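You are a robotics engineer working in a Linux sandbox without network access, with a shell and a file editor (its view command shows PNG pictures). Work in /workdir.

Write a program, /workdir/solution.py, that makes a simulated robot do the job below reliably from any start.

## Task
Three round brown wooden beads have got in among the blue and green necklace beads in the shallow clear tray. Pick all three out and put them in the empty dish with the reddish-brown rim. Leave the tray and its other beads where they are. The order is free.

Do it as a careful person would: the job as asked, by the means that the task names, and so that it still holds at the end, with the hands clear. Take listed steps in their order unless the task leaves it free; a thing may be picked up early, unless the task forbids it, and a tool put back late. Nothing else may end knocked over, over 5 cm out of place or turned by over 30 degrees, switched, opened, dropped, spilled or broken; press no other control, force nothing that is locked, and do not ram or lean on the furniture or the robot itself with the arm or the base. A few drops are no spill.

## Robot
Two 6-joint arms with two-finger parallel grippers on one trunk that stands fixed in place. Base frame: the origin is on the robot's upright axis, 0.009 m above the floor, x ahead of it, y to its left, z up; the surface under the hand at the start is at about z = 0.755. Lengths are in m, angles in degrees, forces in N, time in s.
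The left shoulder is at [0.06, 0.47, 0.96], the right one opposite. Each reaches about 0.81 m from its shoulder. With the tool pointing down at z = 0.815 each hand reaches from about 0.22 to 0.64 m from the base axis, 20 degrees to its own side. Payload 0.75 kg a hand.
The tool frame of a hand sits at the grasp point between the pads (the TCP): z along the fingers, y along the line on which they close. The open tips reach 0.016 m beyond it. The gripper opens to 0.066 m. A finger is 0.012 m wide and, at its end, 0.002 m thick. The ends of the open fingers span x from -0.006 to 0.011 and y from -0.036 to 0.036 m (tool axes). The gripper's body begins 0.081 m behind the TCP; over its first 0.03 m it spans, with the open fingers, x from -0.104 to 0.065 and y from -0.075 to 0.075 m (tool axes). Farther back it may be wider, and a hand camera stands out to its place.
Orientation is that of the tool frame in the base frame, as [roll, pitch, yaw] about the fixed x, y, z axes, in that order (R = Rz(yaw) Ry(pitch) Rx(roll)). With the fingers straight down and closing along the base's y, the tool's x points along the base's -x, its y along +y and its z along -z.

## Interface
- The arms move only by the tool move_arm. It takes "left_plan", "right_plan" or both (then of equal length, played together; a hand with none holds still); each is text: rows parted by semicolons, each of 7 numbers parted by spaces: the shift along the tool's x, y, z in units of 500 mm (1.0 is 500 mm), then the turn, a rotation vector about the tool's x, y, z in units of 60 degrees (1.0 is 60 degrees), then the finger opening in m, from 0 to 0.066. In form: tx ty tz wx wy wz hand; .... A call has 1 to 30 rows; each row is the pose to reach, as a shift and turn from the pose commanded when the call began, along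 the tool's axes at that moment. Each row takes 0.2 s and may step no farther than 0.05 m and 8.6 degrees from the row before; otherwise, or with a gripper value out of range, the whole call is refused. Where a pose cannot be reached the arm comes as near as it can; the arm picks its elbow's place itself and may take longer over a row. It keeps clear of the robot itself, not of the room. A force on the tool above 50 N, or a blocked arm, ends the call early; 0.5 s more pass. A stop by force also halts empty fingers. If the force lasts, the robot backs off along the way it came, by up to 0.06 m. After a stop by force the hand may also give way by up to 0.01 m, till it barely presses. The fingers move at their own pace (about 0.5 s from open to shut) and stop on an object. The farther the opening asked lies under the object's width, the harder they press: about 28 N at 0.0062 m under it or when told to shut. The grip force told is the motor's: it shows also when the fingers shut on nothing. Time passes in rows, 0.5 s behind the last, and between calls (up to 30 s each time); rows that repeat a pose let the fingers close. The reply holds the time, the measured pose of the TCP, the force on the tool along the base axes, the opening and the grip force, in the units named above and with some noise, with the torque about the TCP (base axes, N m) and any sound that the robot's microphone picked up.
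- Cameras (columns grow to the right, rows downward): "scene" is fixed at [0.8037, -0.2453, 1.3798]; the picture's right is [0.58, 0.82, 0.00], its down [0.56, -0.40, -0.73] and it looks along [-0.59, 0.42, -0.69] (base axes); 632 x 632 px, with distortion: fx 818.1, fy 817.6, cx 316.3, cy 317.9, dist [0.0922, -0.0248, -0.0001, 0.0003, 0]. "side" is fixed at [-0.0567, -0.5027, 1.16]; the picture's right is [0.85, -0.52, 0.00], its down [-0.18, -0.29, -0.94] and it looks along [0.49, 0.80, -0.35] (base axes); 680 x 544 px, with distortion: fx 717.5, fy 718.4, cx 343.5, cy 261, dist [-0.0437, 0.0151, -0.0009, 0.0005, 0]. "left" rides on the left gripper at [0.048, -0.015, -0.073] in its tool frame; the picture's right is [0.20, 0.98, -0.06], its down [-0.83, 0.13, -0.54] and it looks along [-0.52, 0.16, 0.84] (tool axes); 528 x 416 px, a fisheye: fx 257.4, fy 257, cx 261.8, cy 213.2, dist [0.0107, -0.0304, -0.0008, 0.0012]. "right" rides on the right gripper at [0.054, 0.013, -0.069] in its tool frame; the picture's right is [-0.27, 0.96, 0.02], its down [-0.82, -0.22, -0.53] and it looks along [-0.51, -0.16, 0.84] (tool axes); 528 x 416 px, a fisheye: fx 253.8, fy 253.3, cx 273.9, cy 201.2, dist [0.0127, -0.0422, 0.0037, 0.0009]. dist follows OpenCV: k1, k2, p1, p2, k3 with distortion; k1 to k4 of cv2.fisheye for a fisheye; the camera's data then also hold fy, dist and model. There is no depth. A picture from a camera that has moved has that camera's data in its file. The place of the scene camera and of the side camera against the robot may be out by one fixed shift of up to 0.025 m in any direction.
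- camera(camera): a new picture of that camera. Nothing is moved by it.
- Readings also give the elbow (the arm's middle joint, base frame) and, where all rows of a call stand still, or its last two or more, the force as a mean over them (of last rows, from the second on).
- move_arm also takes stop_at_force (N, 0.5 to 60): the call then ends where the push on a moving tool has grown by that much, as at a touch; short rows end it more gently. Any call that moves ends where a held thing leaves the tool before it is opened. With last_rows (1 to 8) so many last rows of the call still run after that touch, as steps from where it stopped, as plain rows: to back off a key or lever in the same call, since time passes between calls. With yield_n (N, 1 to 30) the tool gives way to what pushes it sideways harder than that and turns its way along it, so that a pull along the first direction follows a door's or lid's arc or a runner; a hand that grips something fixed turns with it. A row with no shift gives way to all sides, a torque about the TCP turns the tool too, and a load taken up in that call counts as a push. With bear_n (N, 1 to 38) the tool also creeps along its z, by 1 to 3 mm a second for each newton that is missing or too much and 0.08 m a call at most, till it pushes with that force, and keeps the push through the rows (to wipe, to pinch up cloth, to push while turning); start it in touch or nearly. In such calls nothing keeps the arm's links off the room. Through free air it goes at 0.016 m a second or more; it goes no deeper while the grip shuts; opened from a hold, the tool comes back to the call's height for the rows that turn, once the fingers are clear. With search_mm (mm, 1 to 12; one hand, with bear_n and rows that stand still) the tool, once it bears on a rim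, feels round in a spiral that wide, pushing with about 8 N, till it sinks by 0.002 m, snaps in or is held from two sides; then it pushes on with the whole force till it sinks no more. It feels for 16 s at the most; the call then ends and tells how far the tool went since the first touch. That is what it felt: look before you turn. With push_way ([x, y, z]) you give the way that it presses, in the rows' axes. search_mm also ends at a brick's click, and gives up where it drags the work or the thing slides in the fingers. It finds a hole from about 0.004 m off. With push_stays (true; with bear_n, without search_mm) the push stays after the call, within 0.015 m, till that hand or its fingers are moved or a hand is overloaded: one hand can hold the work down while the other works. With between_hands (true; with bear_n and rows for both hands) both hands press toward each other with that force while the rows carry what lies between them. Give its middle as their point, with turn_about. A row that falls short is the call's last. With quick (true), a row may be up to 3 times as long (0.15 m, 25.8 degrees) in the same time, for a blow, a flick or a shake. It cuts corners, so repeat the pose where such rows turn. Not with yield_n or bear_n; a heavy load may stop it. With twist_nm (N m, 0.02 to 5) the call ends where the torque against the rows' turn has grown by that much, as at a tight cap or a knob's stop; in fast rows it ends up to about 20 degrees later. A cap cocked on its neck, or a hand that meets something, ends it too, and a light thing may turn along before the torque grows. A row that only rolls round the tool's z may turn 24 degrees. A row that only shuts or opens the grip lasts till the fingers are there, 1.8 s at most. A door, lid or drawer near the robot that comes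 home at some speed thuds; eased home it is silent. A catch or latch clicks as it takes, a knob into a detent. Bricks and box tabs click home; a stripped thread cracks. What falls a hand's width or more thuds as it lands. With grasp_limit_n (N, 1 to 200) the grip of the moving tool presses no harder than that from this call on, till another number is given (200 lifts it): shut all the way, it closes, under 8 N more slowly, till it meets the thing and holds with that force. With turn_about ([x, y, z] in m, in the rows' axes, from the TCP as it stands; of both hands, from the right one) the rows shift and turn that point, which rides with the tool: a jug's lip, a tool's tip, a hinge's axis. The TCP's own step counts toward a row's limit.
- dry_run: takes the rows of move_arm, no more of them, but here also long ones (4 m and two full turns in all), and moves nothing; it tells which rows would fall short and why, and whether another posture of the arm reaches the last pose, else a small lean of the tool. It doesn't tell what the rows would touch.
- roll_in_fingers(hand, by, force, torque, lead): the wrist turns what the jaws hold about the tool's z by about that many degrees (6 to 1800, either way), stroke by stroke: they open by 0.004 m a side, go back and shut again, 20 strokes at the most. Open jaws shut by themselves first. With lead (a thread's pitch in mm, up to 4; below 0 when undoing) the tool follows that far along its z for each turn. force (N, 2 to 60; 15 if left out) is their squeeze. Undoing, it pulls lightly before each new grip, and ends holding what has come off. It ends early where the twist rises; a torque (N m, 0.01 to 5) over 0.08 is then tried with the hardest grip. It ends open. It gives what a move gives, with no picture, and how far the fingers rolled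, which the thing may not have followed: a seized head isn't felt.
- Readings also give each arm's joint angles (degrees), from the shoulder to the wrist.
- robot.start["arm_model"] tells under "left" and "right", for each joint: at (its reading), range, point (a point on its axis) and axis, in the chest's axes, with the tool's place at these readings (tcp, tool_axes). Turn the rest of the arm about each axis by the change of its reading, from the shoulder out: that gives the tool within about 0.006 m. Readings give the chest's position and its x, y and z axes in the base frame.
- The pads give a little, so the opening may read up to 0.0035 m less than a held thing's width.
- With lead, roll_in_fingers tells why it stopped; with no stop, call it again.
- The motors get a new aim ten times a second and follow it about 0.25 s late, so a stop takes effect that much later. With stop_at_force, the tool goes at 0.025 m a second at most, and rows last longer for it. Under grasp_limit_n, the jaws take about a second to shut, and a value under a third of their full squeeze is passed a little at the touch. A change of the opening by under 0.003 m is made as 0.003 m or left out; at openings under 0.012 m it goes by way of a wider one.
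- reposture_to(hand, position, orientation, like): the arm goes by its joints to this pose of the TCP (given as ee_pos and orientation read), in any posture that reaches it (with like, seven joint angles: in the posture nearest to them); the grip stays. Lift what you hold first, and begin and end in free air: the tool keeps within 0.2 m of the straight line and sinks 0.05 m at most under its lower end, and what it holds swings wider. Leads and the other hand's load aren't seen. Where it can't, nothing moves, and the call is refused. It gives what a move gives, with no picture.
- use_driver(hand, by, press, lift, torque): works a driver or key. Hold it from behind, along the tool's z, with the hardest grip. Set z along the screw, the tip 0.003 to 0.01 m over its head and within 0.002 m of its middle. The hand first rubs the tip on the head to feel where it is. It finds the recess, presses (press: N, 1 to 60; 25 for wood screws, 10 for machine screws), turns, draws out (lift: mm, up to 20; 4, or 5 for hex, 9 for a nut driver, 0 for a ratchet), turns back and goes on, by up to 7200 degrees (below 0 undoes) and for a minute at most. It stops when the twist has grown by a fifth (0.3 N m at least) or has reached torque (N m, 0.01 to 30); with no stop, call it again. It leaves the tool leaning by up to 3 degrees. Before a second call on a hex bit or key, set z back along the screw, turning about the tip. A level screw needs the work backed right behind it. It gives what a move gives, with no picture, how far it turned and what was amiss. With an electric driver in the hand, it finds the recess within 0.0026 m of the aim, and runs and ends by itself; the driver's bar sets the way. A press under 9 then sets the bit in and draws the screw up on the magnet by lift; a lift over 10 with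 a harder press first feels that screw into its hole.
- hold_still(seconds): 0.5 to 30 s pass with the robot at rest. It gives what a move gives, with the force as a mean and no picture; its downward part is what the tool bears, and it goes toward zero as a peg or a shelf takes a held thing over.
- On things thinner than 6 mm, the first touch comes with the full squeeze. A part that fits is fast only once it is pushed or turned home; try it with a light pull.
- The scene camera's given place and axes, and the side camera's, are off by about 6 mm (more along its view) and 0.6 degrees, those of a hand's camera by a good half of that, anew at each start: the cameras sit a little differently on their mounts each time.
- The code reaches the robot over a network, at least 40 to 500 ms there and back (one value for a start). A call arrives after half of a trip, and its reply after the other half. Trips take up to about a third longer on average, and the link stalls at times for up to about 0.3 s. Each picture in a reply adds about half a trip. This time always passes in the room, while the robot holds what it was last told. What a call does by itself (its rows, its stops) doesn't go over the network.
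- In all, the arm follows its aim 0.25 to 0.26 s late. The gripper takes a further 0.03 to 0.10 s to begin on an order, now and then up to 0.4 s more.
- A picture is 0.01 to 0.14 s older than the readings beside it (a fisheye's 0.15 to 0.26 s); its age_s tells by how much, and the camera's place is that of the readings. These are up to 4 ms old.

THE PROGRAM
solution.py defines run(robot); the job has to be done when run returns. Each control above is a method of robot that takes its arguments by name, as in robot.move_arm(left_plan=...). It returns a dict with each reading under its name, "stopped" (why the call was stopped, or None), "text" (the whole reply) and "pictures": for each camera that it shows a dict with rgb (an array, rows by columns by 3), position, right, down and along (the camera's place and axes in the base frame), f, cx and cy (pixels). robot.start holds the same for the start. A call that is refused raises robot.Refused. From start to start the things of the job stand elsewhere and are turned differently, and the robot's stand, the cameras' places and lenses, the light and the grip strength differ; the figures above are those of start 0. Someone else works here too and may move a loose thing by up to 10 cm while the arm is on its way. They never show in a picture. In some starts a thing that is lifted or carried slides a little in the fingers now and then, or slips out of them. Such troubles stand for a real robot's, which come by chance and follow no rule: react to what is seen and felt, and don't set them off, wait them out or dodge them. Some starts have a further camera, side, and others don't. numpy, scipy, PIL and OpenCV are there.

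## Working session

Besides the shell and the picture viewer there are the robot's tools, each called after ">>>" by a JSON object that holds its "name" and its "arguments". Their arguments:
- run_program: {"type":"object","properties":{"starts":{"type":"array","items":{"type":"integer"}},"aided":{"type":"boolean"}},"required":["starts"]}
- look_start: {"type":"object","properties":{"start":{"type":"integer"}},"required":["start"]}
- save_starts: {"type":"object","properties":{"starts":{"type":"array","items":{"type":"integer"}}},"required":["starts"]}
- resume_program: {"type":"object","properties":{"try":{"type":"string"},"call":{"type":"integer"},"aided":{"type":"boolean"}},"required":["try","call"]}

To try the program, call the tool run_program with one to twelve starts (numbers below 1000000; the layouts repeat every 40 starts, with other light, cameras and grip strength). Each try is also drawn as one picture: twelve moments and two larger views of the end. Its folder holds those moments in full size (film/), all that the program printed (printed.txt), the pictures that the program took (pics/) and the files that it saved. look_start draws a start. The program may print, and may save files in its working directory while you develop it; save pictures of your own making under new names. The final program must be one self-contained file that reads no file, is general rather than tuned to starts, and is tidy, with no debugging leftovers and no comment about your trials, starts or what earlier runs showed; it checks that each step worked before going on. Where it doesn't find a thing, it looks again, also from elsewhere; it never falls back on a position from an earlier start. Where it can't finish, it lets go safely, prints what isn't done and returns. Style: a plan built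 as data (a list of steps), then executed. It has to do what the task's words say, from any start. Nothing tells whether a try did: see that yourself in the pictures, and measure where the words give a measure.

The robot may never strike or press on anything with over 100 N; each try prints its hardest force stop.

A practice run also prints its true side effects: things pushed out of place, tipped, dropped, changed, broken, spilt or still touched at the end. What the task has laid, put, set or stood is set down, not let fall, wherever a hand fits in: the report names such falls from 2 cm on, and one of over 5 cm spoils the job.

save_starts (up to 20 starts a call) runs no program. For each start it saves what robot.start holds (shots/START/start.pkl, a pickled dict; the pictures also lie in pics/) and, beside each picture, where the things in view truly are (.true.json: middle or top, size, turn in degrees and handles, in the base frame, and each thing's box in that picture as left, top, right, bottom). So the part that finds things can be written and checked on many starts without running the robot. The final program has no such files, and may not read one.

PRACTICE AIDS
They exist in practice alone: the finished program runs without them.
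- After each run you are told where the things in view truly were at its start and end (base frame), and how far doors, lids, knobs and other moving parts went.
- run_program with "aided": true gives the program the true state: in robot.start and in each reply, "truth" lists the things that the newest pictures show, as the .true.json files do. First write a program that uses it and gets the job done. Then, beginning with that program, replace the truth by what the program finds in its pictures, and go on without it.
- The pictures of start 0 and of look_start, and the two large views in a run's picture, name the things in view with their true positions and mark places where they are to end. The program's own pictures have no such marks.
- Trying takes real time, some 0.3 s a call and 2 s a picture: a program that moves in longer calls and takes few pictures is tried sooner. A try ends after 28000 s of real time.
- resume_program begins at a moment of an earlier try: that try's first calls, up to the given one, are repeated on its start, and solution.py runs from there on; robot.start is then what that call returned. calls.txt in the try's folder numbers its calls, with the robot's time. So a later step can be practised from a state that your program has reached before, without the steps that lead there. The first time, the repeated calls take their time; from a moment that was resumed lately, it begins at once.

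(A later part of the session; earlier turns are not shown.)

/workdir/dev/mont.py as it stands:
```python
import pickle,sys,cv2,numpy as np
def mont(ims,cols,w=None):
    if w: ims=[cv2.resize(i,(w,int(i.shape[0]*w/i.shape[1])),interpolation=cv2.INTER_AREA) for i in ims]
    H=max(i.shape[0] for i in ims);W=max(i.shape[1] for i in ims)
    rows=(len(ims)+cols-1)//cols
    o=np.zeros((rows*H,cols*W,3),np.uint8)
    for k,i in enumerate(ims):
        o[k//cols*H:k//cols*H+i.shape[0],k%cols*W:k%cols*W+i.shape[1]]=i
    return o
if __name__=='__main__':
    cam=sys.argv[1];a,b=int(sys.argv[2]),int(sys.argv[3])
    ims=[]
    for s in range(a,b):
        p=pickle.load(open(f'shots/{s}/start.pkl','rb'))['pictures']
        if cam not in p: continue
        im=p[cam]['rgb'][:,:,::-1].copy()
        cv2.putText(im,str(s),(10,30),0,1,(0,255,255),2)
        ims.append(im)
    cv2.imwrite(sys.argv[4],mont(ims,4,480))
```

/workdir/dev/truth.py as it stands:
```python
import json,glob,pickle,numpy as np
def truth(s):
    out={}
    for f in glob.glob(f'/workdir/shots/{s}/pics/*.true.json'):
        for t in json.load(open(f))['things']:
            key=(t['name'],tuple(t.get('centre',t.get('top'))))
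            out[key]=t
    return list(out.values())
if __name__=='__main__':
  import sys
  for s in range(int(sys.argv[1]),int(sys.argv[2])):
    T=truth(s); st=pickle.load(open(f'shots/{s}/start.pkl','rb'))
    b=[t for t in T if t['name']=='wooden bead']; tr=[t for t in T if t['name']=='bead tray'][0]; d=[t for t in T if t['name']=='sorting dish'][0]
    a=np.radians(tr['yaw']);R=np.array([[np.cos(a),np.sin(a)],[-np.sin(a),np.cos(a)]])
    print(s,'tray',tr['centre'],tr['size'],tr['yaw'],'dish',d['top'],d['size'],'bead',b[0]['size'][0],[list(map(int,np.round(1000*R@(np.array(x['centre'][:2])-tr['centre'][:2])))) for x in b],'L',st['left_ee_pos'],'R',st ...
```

View /workdir/dev/m_scene2.png

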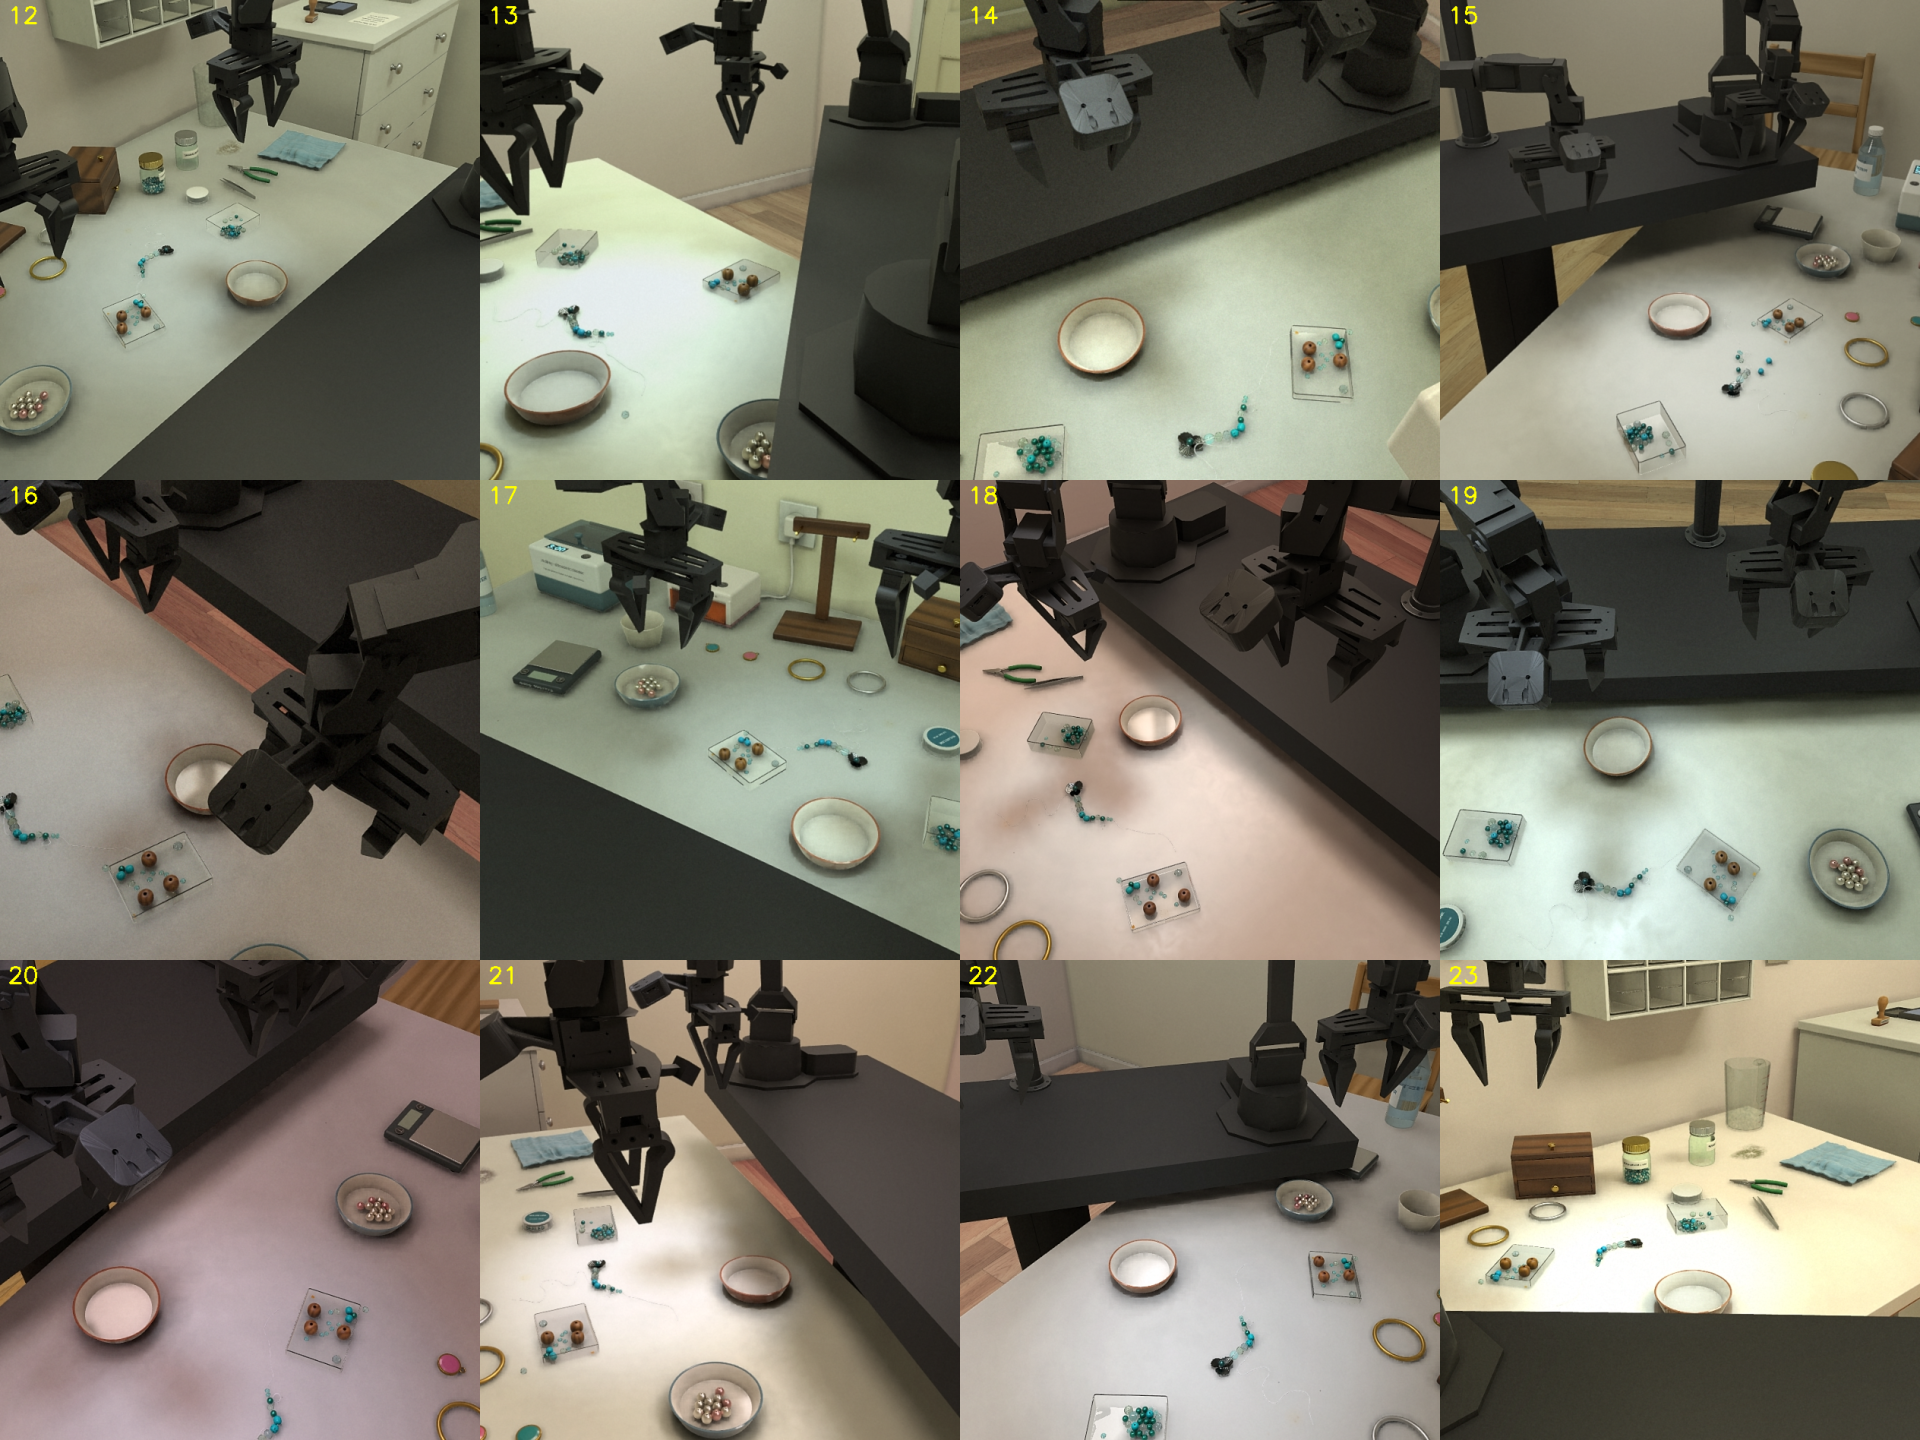

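View /workdir/dev/m_scene3.png

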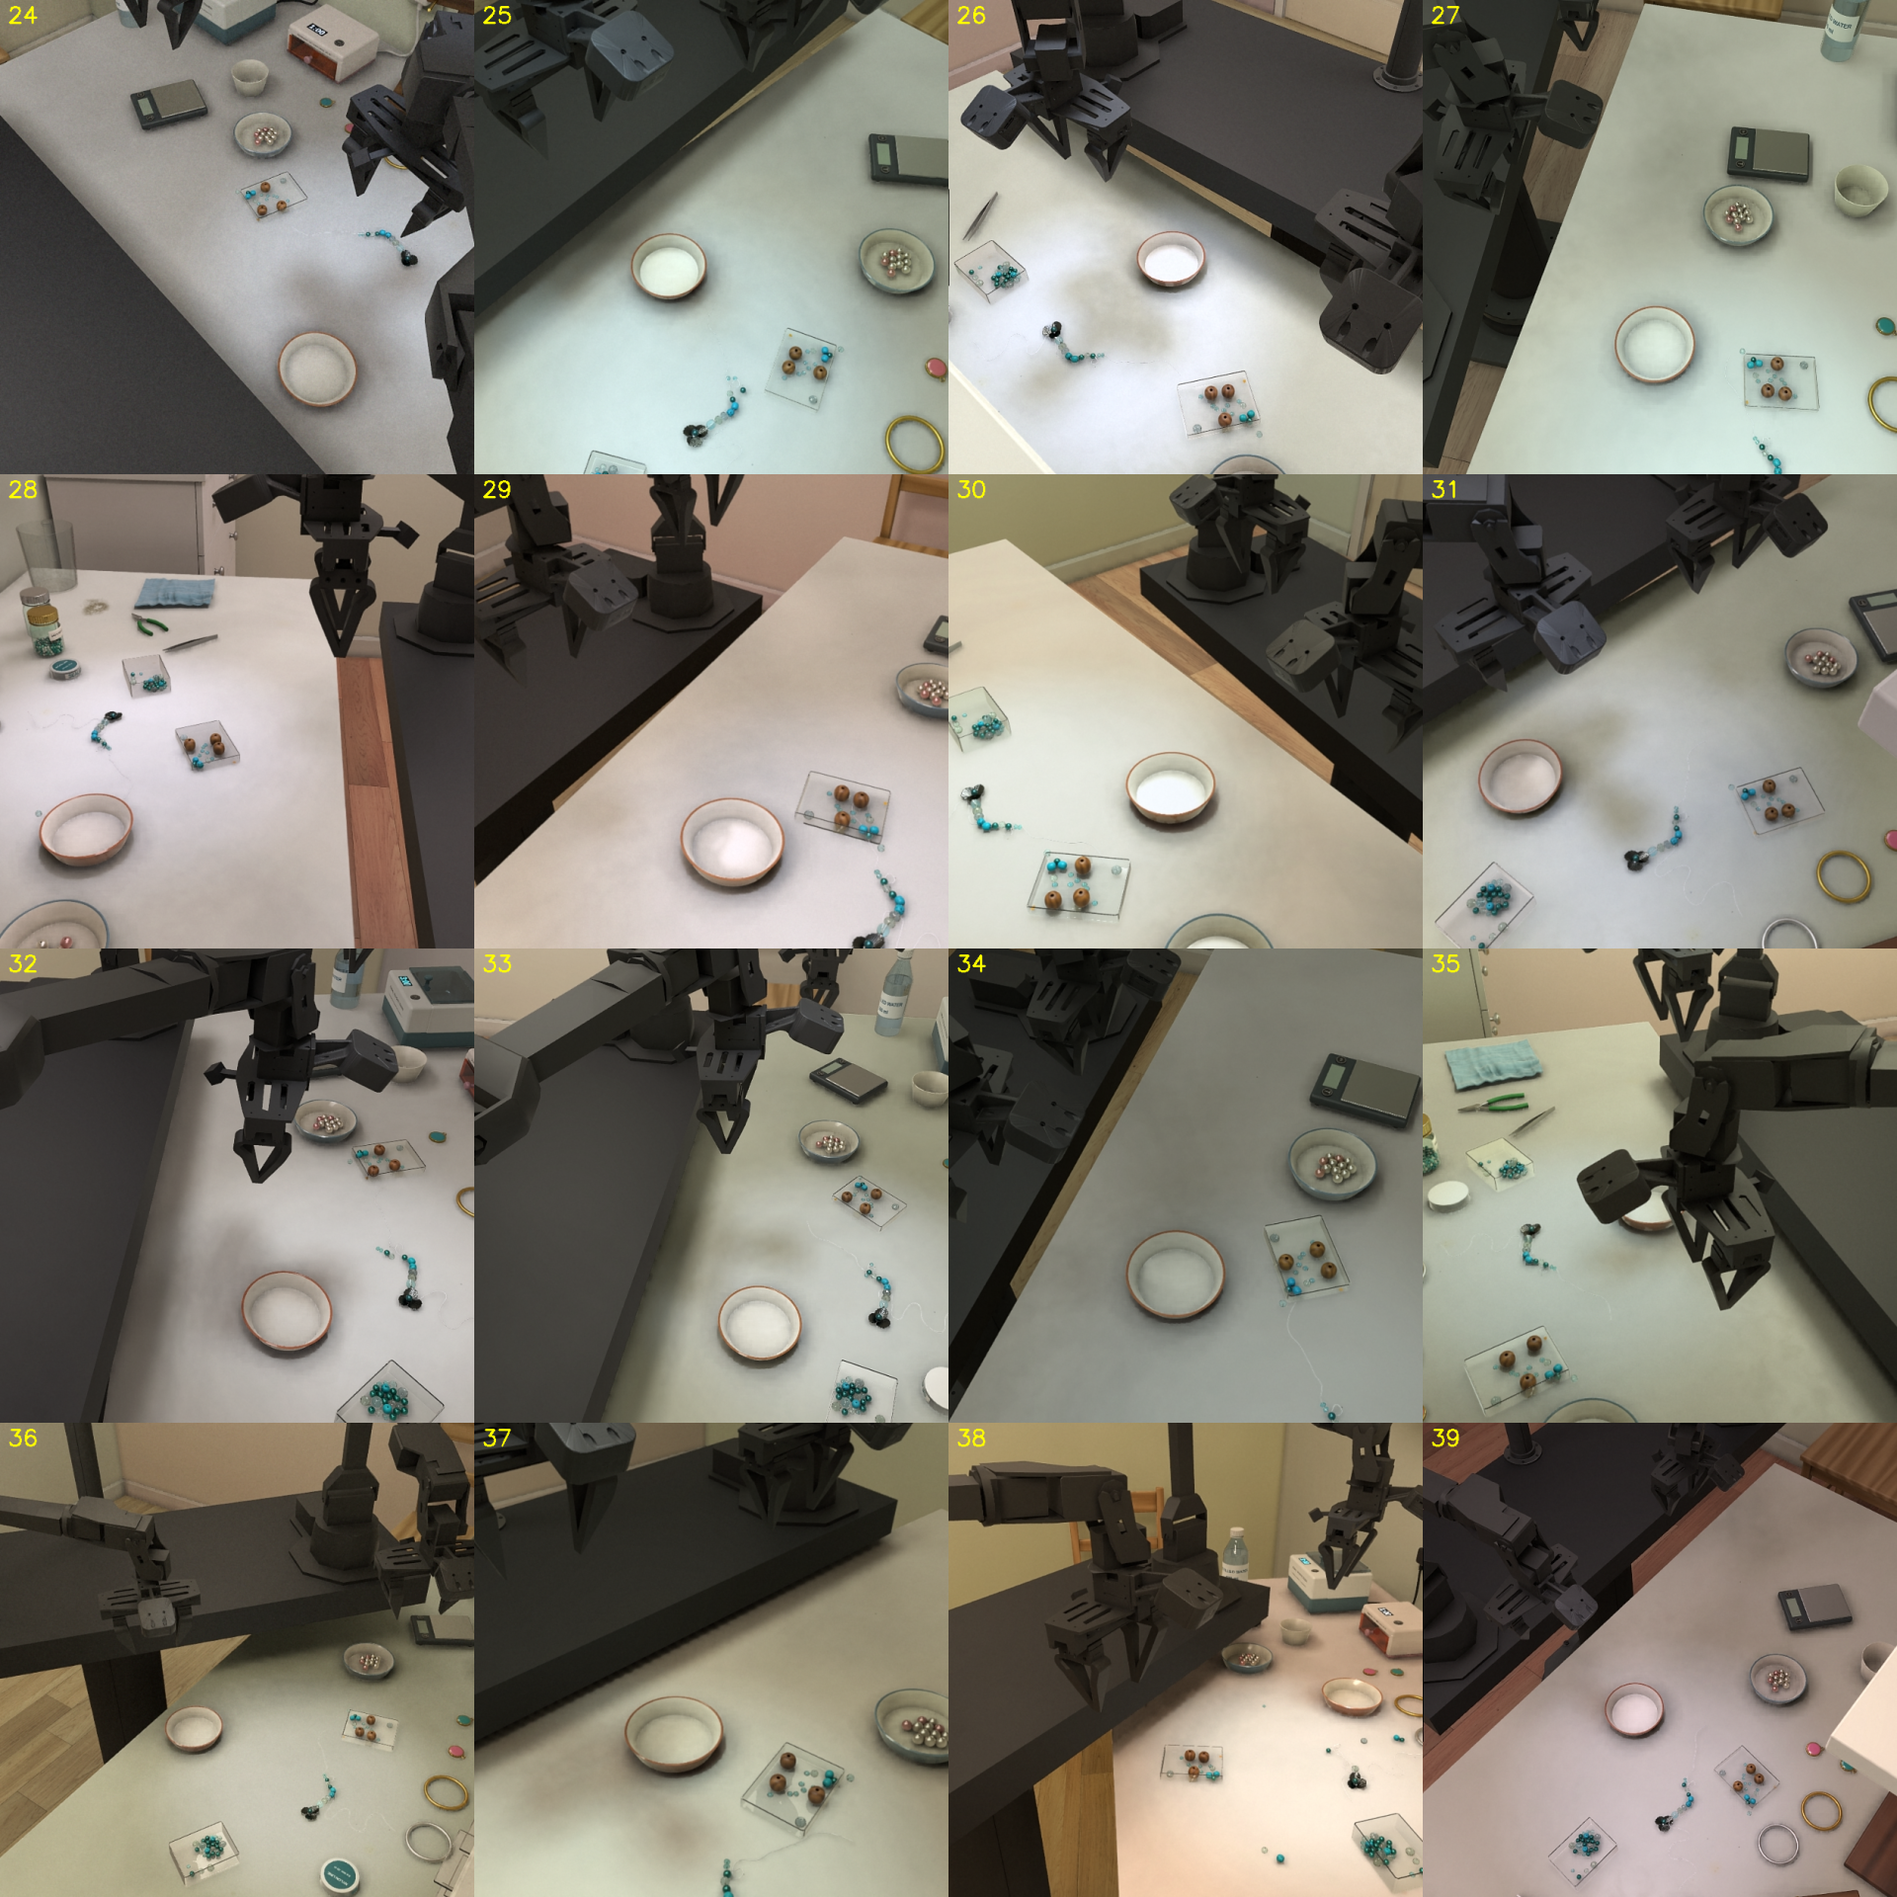

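```bash
cd /workdir; python3 - <<'E'
import pickle,json,cv2,numpy as np,sys
sys.path.insert(0,'dev')
from mont import mont
ims=[]
for s in [0,1,5,9,11,14,16,29,30,34,35,37]:
    p=pickle.load(open(f'shots/{s}/start.pkl','rb'))['pictures']['scene']
    t=[t for t in json.load(open(f'shots/{s}/pics/000_scene.true.json'))['things'] if t['name']=='bead tray'][0]
    l,u,r,b=t['box'];cx,cy=(l+r)//2,(u+b)//2
    im=cv2.getRectSubPix(p['rgb'],(160,160),(cx,cy))[:,:,::-1]
    ims.append(cv2.resize(im,None,fx=3,fy=3,interpolation=cv2.INTER_CUBIC))
cv2.imwrite('dev/trays.png',mont(ims,4))
E
python3 - <<'E'
import sys
sys.path.insert(0,'/workdir/dev')
from truth import truth
import collections
c=collections.Counter()
for s in range(40):
    for n in set(t['name'] for t in truth(s)): c[n]+=1
print(c)
E
```

```text
Counter({'wooden bead': 40, 'sorting dish': 40, 'bead tray': 40, 'faceted bead': 24, 'speckled bead': 24, 'pearl bead': 23, 'large pearl bead': 21, 'crystal bead': 21, 'small crystal bead': 20, 'pearl dish': 11, 'beading line': 6, 'oval bead': 6, 'tare key of the scale': 4, 'flower pendant': 4, 'bead scale': 3, 'resin pendant': 2, 'bead box': 2, 'power key of the scale': 2, 'brass bangle': 1})
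```

View /workdir/dev/trays.png

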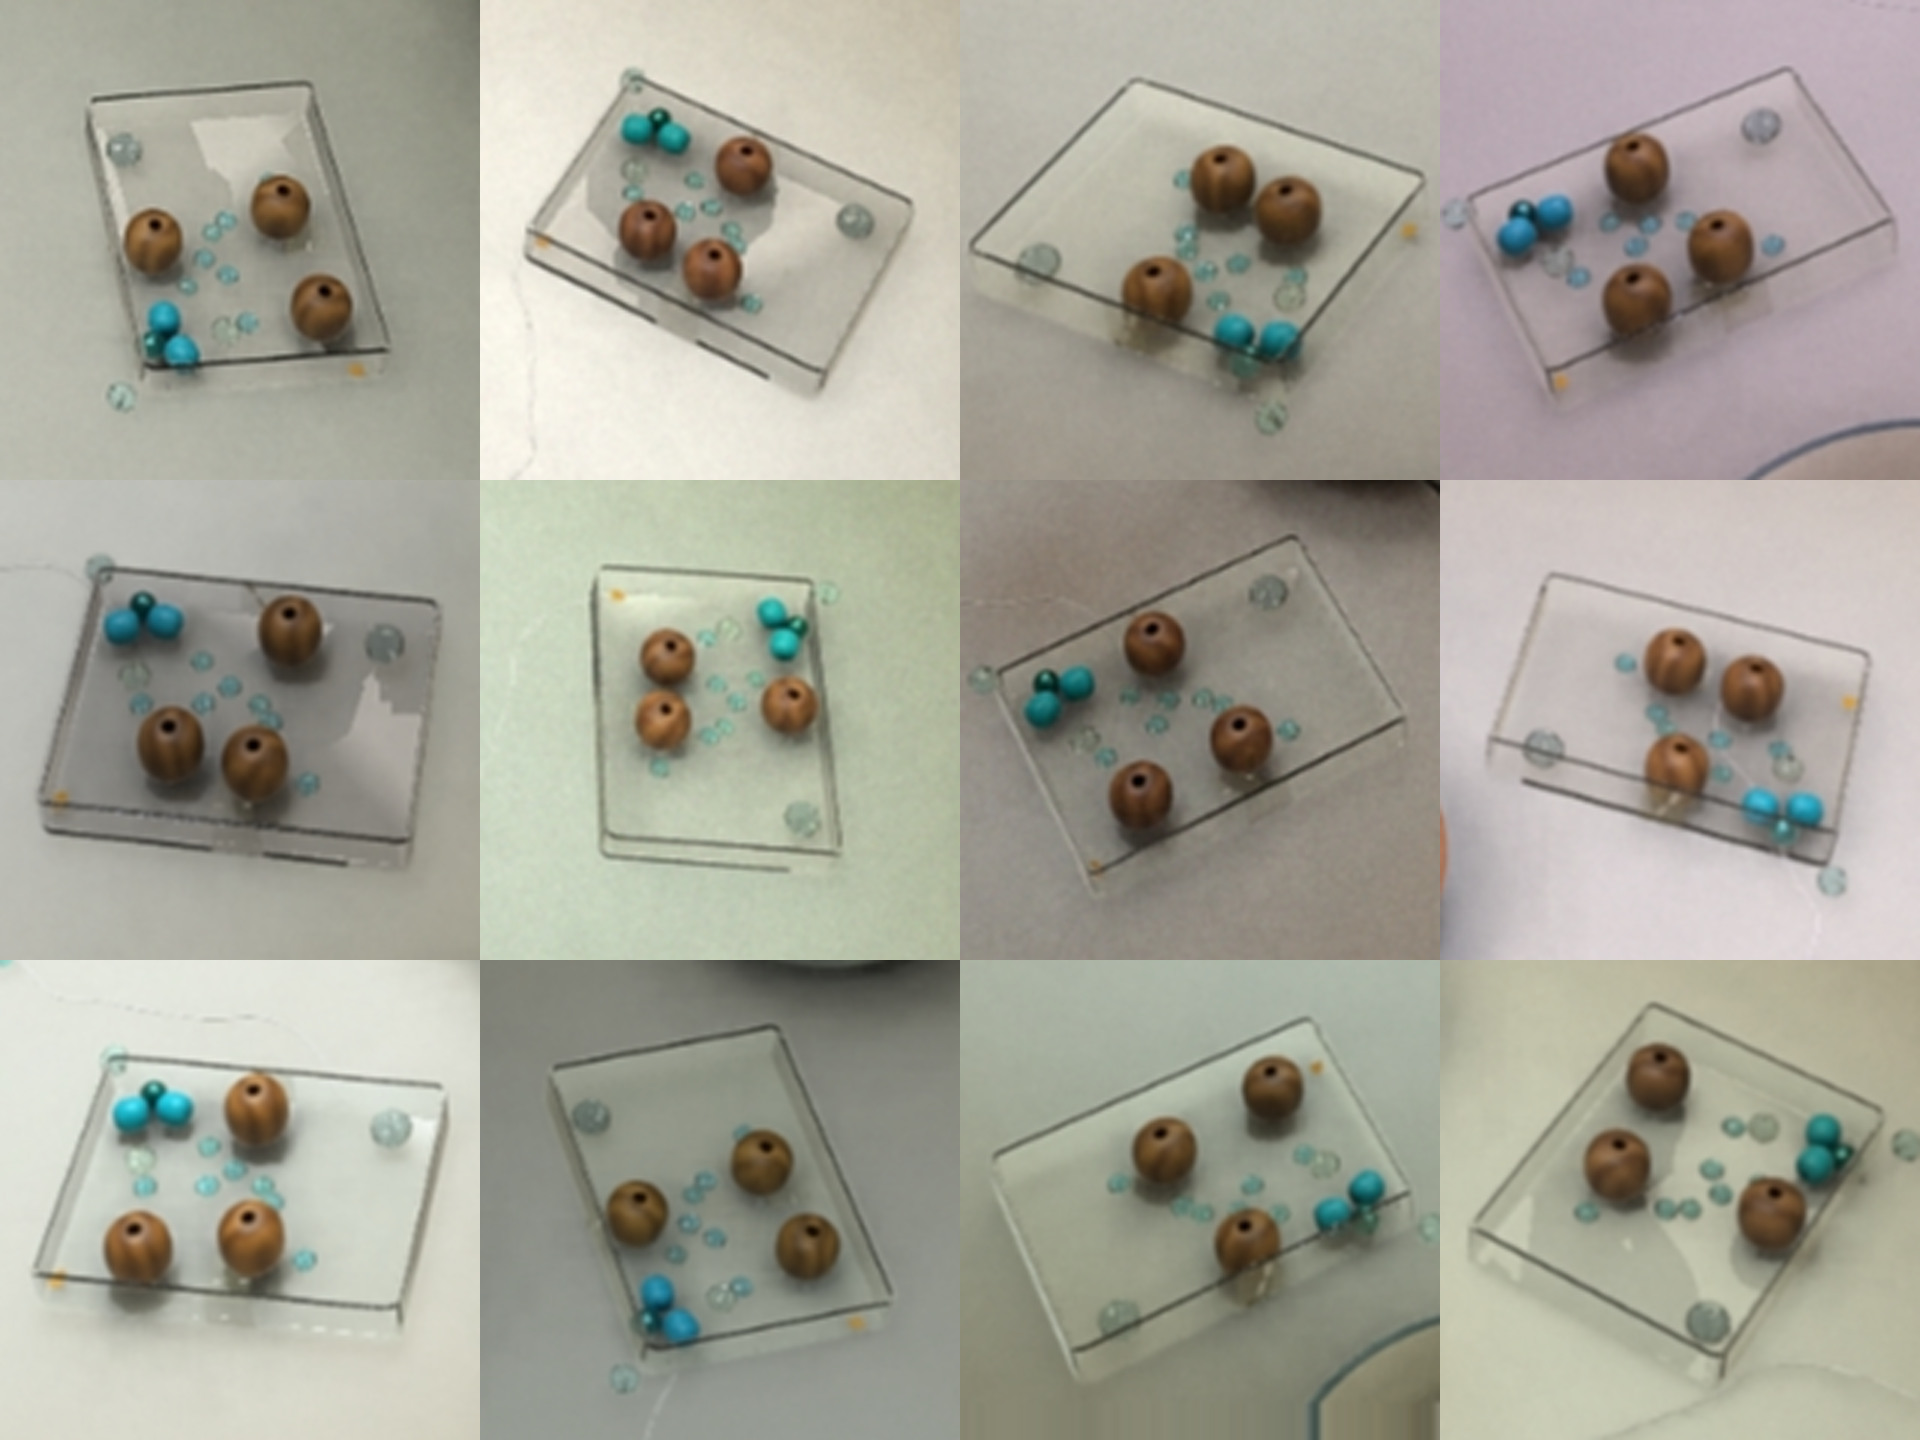

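```bash
cd /workdir; python3 - <<'E'
import sys,numpy as np
sys.path.insert(0,'/workdir/dev')
from truth import truth
def lean(p,side):
    sh=np.array([.06,.47*side,.96]);d=np.hypot(*(np.array(p[:2])-sh[:2]))
    for a in range(0,91):
        w=np.array([d-.212*np.sin(np.radians(a)),p[2]+.212*np.cos(np.radians(a))-.96])
        if np.hypot(*w)<.595: return a
    return 99
for s in range(40):
    T=truth(s);b=[t['centre'] for t in T if t['name']=='wooden bead'];d=[t for t in T if t['name']=='sorting dish'][0]['top']
    print(s,'L',[lean(x,1) for x in b],lean(d,1),' R',[lean(x,-1) for x in b],lean(d,-1))
E
cat > solution.py <<'E'
import pickle, time
import numpy as np
from scipy.spatial.transform import Rotation as Ro

def run(robot):
    log=[('start',None,robot.start)]
    h='left'
    st={'r':robot.start}
    def pose():
        r=st['r']; return np.array(r[h+'_ee_pos']),Ro.from_euler('xyz',r[h+'_orientation'],degrees=True).as_matrix()
    DOWN=np.diag([-1.,1,-1])
    cmd=[pose()[0],DOWN.copy(),0.066]
    def move(p,R,g,hold=0,step=0.03,**kw):
        d=cmd[1].T@(np.array(p)-cmd[0]); w=Ro.from_matrix(cmd[1].T@R).as_rotvec(degrees=True)
        n=int(max(1,np.ceil(np.linalg.norm(d)/step),np.ceil(np.linalg.norm(w)/7)))
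        rows=[' '.join('%.6f'%v for v in [*(d*min(1,k/n)/.5),*(w*min(1,k/n)/60),g]) for k in range(1,n+1+hold)]
        t=time.time()
        r=robot.move_arm(**{h+'_plan':';'.join(rows)},**kw); st['r']=r
        cmd[:]=[np.array(p,float),R,g]
        log.append(('move',list(cmd),r))
        P,Q=pose()
        print('t',r['time_s'],'real %.1f'%(time.time()-t),'cmd',np.round(p,4),'err',np.round((P-p)*1000,1),np.round(Ro.from_matrix(Q@R.T).as_rotvec(degrees=True),1),'F',r[h+'_contact_force'],'gap',r[h+'_finger_gap'],r['stopped'],list(r['pictures']))
    def look(c=h):
        t=time.time(); r=robot.camera(camera=c); log.append(('cam',list(cmd),r)); print('cam',c,'real %.1f'%(time.time()-t),list(r.keys()) if len(log)<4 else '')
    b=np.array([t['centre'] for t in robot.start['truth'] if t['name']=='wooden bead'])
    print(b)
    B=b[1]
    look(); print(log[-1][2]['text'])
    move(B+[0,0,.15],DOWN,.066); print(log[-1][2]['text']); look()
    move(B+[0,0,.15],DOWN,.045); look()
    move(B+[0,0,.15],DOWN,.028); look()
    move(B+[0,0,.15],DOWN,.016); look()
    move(B+[0,0,.15],DOWN,.0); look()
    move(B+[0,0,.10],DOWN,.066); look()
    move(B+[0,0,.07],DOWN,.04); look()
    move(B+[0,0,.05],DOWN,.028); look(); look('scene'); look('side')
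    p=B+[0,0,.05]
    for ax in range(3):
        for s in [1,1,1,1,-1,-1,-1,-1,-1,-1,1,1]:
            p=p+np.eye(3)[ax]*.002*s
            move(p,DOWN,.028); look()
    for a in [30,60,90,-45]:
        move(p,Ro.from_euler('z',a,degrees=True).as_matrix()@DOWN,.028); look()
    pickle.dump(log,open('log.pkl','wb'))
E
```

```text
0 L [3, 0, 9] 0  R [34, 48, 52] 0
1 L [2, 13, 10] 35  R [10, 7, 2] 0
2 L [12, 15, 26] 34  R [19, 30, 21] 0
3 L [0, 0, 0] 0  R [99, 61, 99] 0
4 L [30, 33, 25] 21  R [99, 99, 99] 0
5 L [7, 10, 4] 18  R [39, 25, 26] 0
6 L [0, 0, 0] 0  R [99, 99, 99] 11
7 L [44, 31, 25] 0  R [99, 99, 99] 25
8 L [0, 0, 0] 0  R [99, 99, 99] 19
9 L [43, 32, 37] 14  R [99, 99, 99] 0
10 L [31, 30, 24] 14  R [21, 10, 12] 0
11 L [14, 16, 22] 69  R [21, 33, 32] 0
12 L [0, 0, 0] 17  R [5, 16, 16] 0
13 L [0, 0, 0] 0  R [5, 4, 12] 99
14 L [0, 1, 0] 32  R [36, 22, 22] 0
15 L [0, 0, 0] 0  R [99, 99, 99] 53
16 L [14, 5, 12] 6  R [7, 15, 21] 0
17 L [17, 10, 4] 52  R [0, 0, 0] 0
18 L [0, 0, 0] 26  R [14, 21, 25] 0
19 L [25, 13, 13] 27  R [5, 2, 8] 0
20 L [3, 1, 0] 4  R [28, 17, 20] 0
21 L [6, 0, 0] 0  R [99, 46, 56] 0
22 L [0, 0, 0] 0  R [99, 99, 99] 26
23 L [0, 0, 0] 0  R [99, 99, 99] 29
24 L [0, 0, 0] 26  R [39, 24, 22] 0
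25 L [23, 21, 15] 0  R [21, 10, 13] 0
26 L [0, 0, 0] 7  R [34, 22, 23] 0
27 L [99, 99, 99] 99  R [0, 0, 0] 0
28 L [31, 30, 23] 9  R [0, 0, 0] 52
29 L [17, 7, 12] 18  R [51, 59, 70] 10
30 L [26, 24, 33] 4  R [67, 99, 99] 18
31 L [3, 13, 14] 14  R [57, 99, 56] 0
32 L [0, 0, 0] 27  R [99, 99, 61] 0
33 L [0, 0, 0] 19  R [99, 43, 44] 0
34 L [18, 19, 28] 8  R [32, 46, 44] 0
35 L [14, 25, 20] 33  R [46, 40, 29] 0
36 L [0, 0, 0] 0  R [99, 99, 99] 8
37 L [4, 0, 0] 0  R [20, 9, 14] 0
38 L [0, 0, 0] 0  R [26, 32, 37] 99
39 L [99, 99, 99] 99  R [7, 9, 14] 0
```

>>> {"name": "run_program", "arguments": {"starts": [0], "aided": true}}

```text
start 0: the program ran to its end; ended at 79 s after 99 calls; force stops 0; side effects: none; picture: runs/003_start0/film.png
truly, at the start (base frame, m): wooden bead middle [0.518, 0.074, 0.765], turned -47.0 degrees; sorting dish top [0.308, 0.003, 0.759], turned -135.0 degrees; wooden bead middle [0.531, 0.112, 0.765], turned -89.0 degrees; wooden bead middle [0.562, 0.098, 0.765], turned -57.0 degrees; bead tray middle [0.527, 0.096, 0.762], turned -30.0 degrees; tare key of the scale middle [0.409, 0.364, 0.773], slid to -0.0 (shut 0.0, open 0.001); large pearl bead middle [0.512, 0.275, 0.764], turned 78.0 degrees; large pearl bead middle [0.516, 0.286, 0.764], turned 4.0 degrees; large pearl bead middle [0.519, 0.266, 0.764], turned 41.0 degrees; large pearl bead middle [0.52, 0.296, 0.764], turned 115.0 degrees; large pearl bead middle [0.523, 0.276, 0.764], turned -60.0 degrees; large pearl bead middle [0.528, 0.287, 0.764], turned 41.0 degrees; large pearl bead middle [0.53, 0.267, 0.764], turned 152.0 degrees; pearl dish middle [0.529, 0.272, 0.767], turned -33.0 degrees; large pearl bead middle [0.532, 0.298, 0.764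], turned -171.0 degrees; bead scale middle [0.446, 0.406, 0.765], turned -79.0 degrees
truly, at the end (base frame, m): wooden bead middle [0.518, 0.074, 0.765], turned -47.0 degrees; sorting dish top [0.308, 0.003, 0.759], turned -135.0 degrees; wooden bead middle [0.531, 0.112, 0.765], turned -89.0 degrees; wooden bead middle [0.562, 0.098, 0.765], turned -57.0 degrees; bead tray middle [0.527, 0.096, 0.762], turned -30.0 degrees; small crystal bead middle [0.52, 0.119, 0.758], turned -30.0 degrees; small crystal bead middle [0.522, 0.099, 0.758], turned 0.0 degrees; small crystal bead middle [0.523, 0.093, 0.758], turned -45.0 degrees; small crystal bead middle [0.528, 0.085, 0.758], turned -41.0 degrees; small crystal bead middle [0.536, 0.087, 0.758], turned -26.0 degrees; faceted bead middle [0.486, 0.091, 0.76], turned -8.0 degrees; small crystal bead middle [0.532, 0.075, 0.758], turned -41.0 degrees; small crystal bead middle [0.551, 0.08, 0.758], turned 0.0 degrees; crystal bead middle [0.55, 0.073, 0.76], turned -34.0 degrees; speckled bead middle [0.538, 0.061, 0.761], turned -131.0 degrees; speckled bead middle [0.549, 0.058, 0.761], turned -100.0 degrees
truly, parts that move: tare key of the scale slides from 0 (shut) to 1 (open) mm: -0 at the start, -0 to -0 on the way, -0 at the end
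.3, -0.3] gap 0.0275 None []
cam left real 0.7 
t 48.3 real 0.8 cmd [0.531 0.11  0.815] err [-7.4  8.1 -1.8] [ 0.6  0.7 -0.3] F [11.0, -8.6, 1.2] gap 0.0275 None []
cam left real 0.8 
t 49.6 real 0.8 cmd [0.531 0.112 0.815] err [-7.7  6.4 -2.2] [ 0.6  0.7 -0.3] F [12.9, -10.4, 2.0] gap 0.0275 None []
cam left real 1.1 
t 51.2 real 0.9 cmd [0.531 0.112 0.817] err [-7.7  7.3 -4.9] [ 0.7  0.8 -0.2] F [14.5, -12.1, 0.4] gap 0.0275 None []
cam left real 0.8 
t 52.6 real 0.8 cmd [0.531 0.112 0.819] err [-7.7  7.3 -6.9] [ 0.7  0.9 -0.2] F [-0.9, 0.7, -1.7] gap 0.0275 None []
cam left real 0.8 
t 54.0 real 0.9 cmd [0.531 0.112 0.821] err [-8.5  7.8 -8.8] [ 0.9  1.  -0.2] F [-5.0, 3.5, -3.1] gap 0.0275 None []
cam left real 0.8 
t 55.4 real 0.8 cmd [0.531 0.112 0.823] err [ -9.4   8.2 -10.9] [ 1.   1.3 -0.2] F [-8.9, 6.6, -4.3] gap 0.0275 None []
cam left real 1.0 
t 56.8 real 0.8 cmd [0.531 0.112 0.821] err [-9.4  8.3 -8.9] [ 1.1  1.3 -0.2] F [-5.3, 3.6, -1.4] gap 0.0275 None []
cam left real 0.8 
t 58.3 real 0.9 cmd [0.531 0.112 0.819] err [-9.3  8.2 -6.9] [ 1.   1.2 -0.2] F [0.4, -1.6, -0.1] gap 0.0275 None []
cam left real 0.8 
t 59.6 real 0.8 cmd [0.531 0.112 0.817] err [-8.5  7.7 -5. ] [ 0.9  1.  -0.2] F [6.1, -5.6, 0.9] gap 0.0275 None []
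cam left real 0.8 
t 61.0 real 0.8 cmd [0.531 0.112 0.815] err [-8.2  7.7 -4.4] [ 0.8  0.9 -0.2] F [15.0, -10.9, 1.1] gap 0.0275 None []
cam left real 1.0 
t 62.4 real 0.8 cmd [0.531 0.112 0.813] err [-8.   7.5 -2.7] [ 0.7  0.8 -0.2] F [14.0, -10.9, 2.3] gap 0.0275 None []
cam left real 0.8 
t 63.8 real 0.8 cmd [0.531 0.112 0.811] err [-7.5  6.9 -0.5] [ 0.6  0.6 -0.2] F [11.7, -7.7, 2.8] gap 0.0275 None []
cam left real 0.8 
t 65.2 real 0.8 cmd [0.531 0.112 0.813] err [-7.6  6.9 -2.5] [ 0.6  0.6 -0.2] F [11.7, -8.5, 1.3] gap 0.0275 None []
cam left real 0.8 
t 66.6 real 0.8 cmd [0.531 0.112 0.815] err [-7.6  6.9 -4.5] [ 0.6  0.7 -0.2] F [9.7, -8.7, 1.0] gap 0.0275 None []
cam left real 0.9 
t 68.8 real 1.3 cmd [0.531 0.112 0.815] err [-7.6  7.  -4.6] [ 0.6  0.7 -0.7] F [11.9, -8.9, -0.9] gap 0.0275 None []
cam left real 0.7 
t 71.0 real 1.4 cmd [0.531 0.112 0.815] err [-8.9  8.7 -8.5] [ 0.8  1.  -0.6] F [16.5, -13.8, 0.2] gap 0.0275 None []
cam left real 0.8 
t 73.1 real 1.5 cmd [0.531 0.112 0.815] err [-9.   8.5 -7.7] [ 0.8  1.  -0.5] F [5.0, -3.9, -1.1] gap 0.0275 None []
cam left real 1.0 
t 78.3 real 3.5 cmd [0.531 0.112 0.815] err [-9.3  9.2 -8.4] [0.9 1.1 0.3] F [5.3, -2.5, -2.3] gap 0.0275 None []
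cam left real 0.9
```

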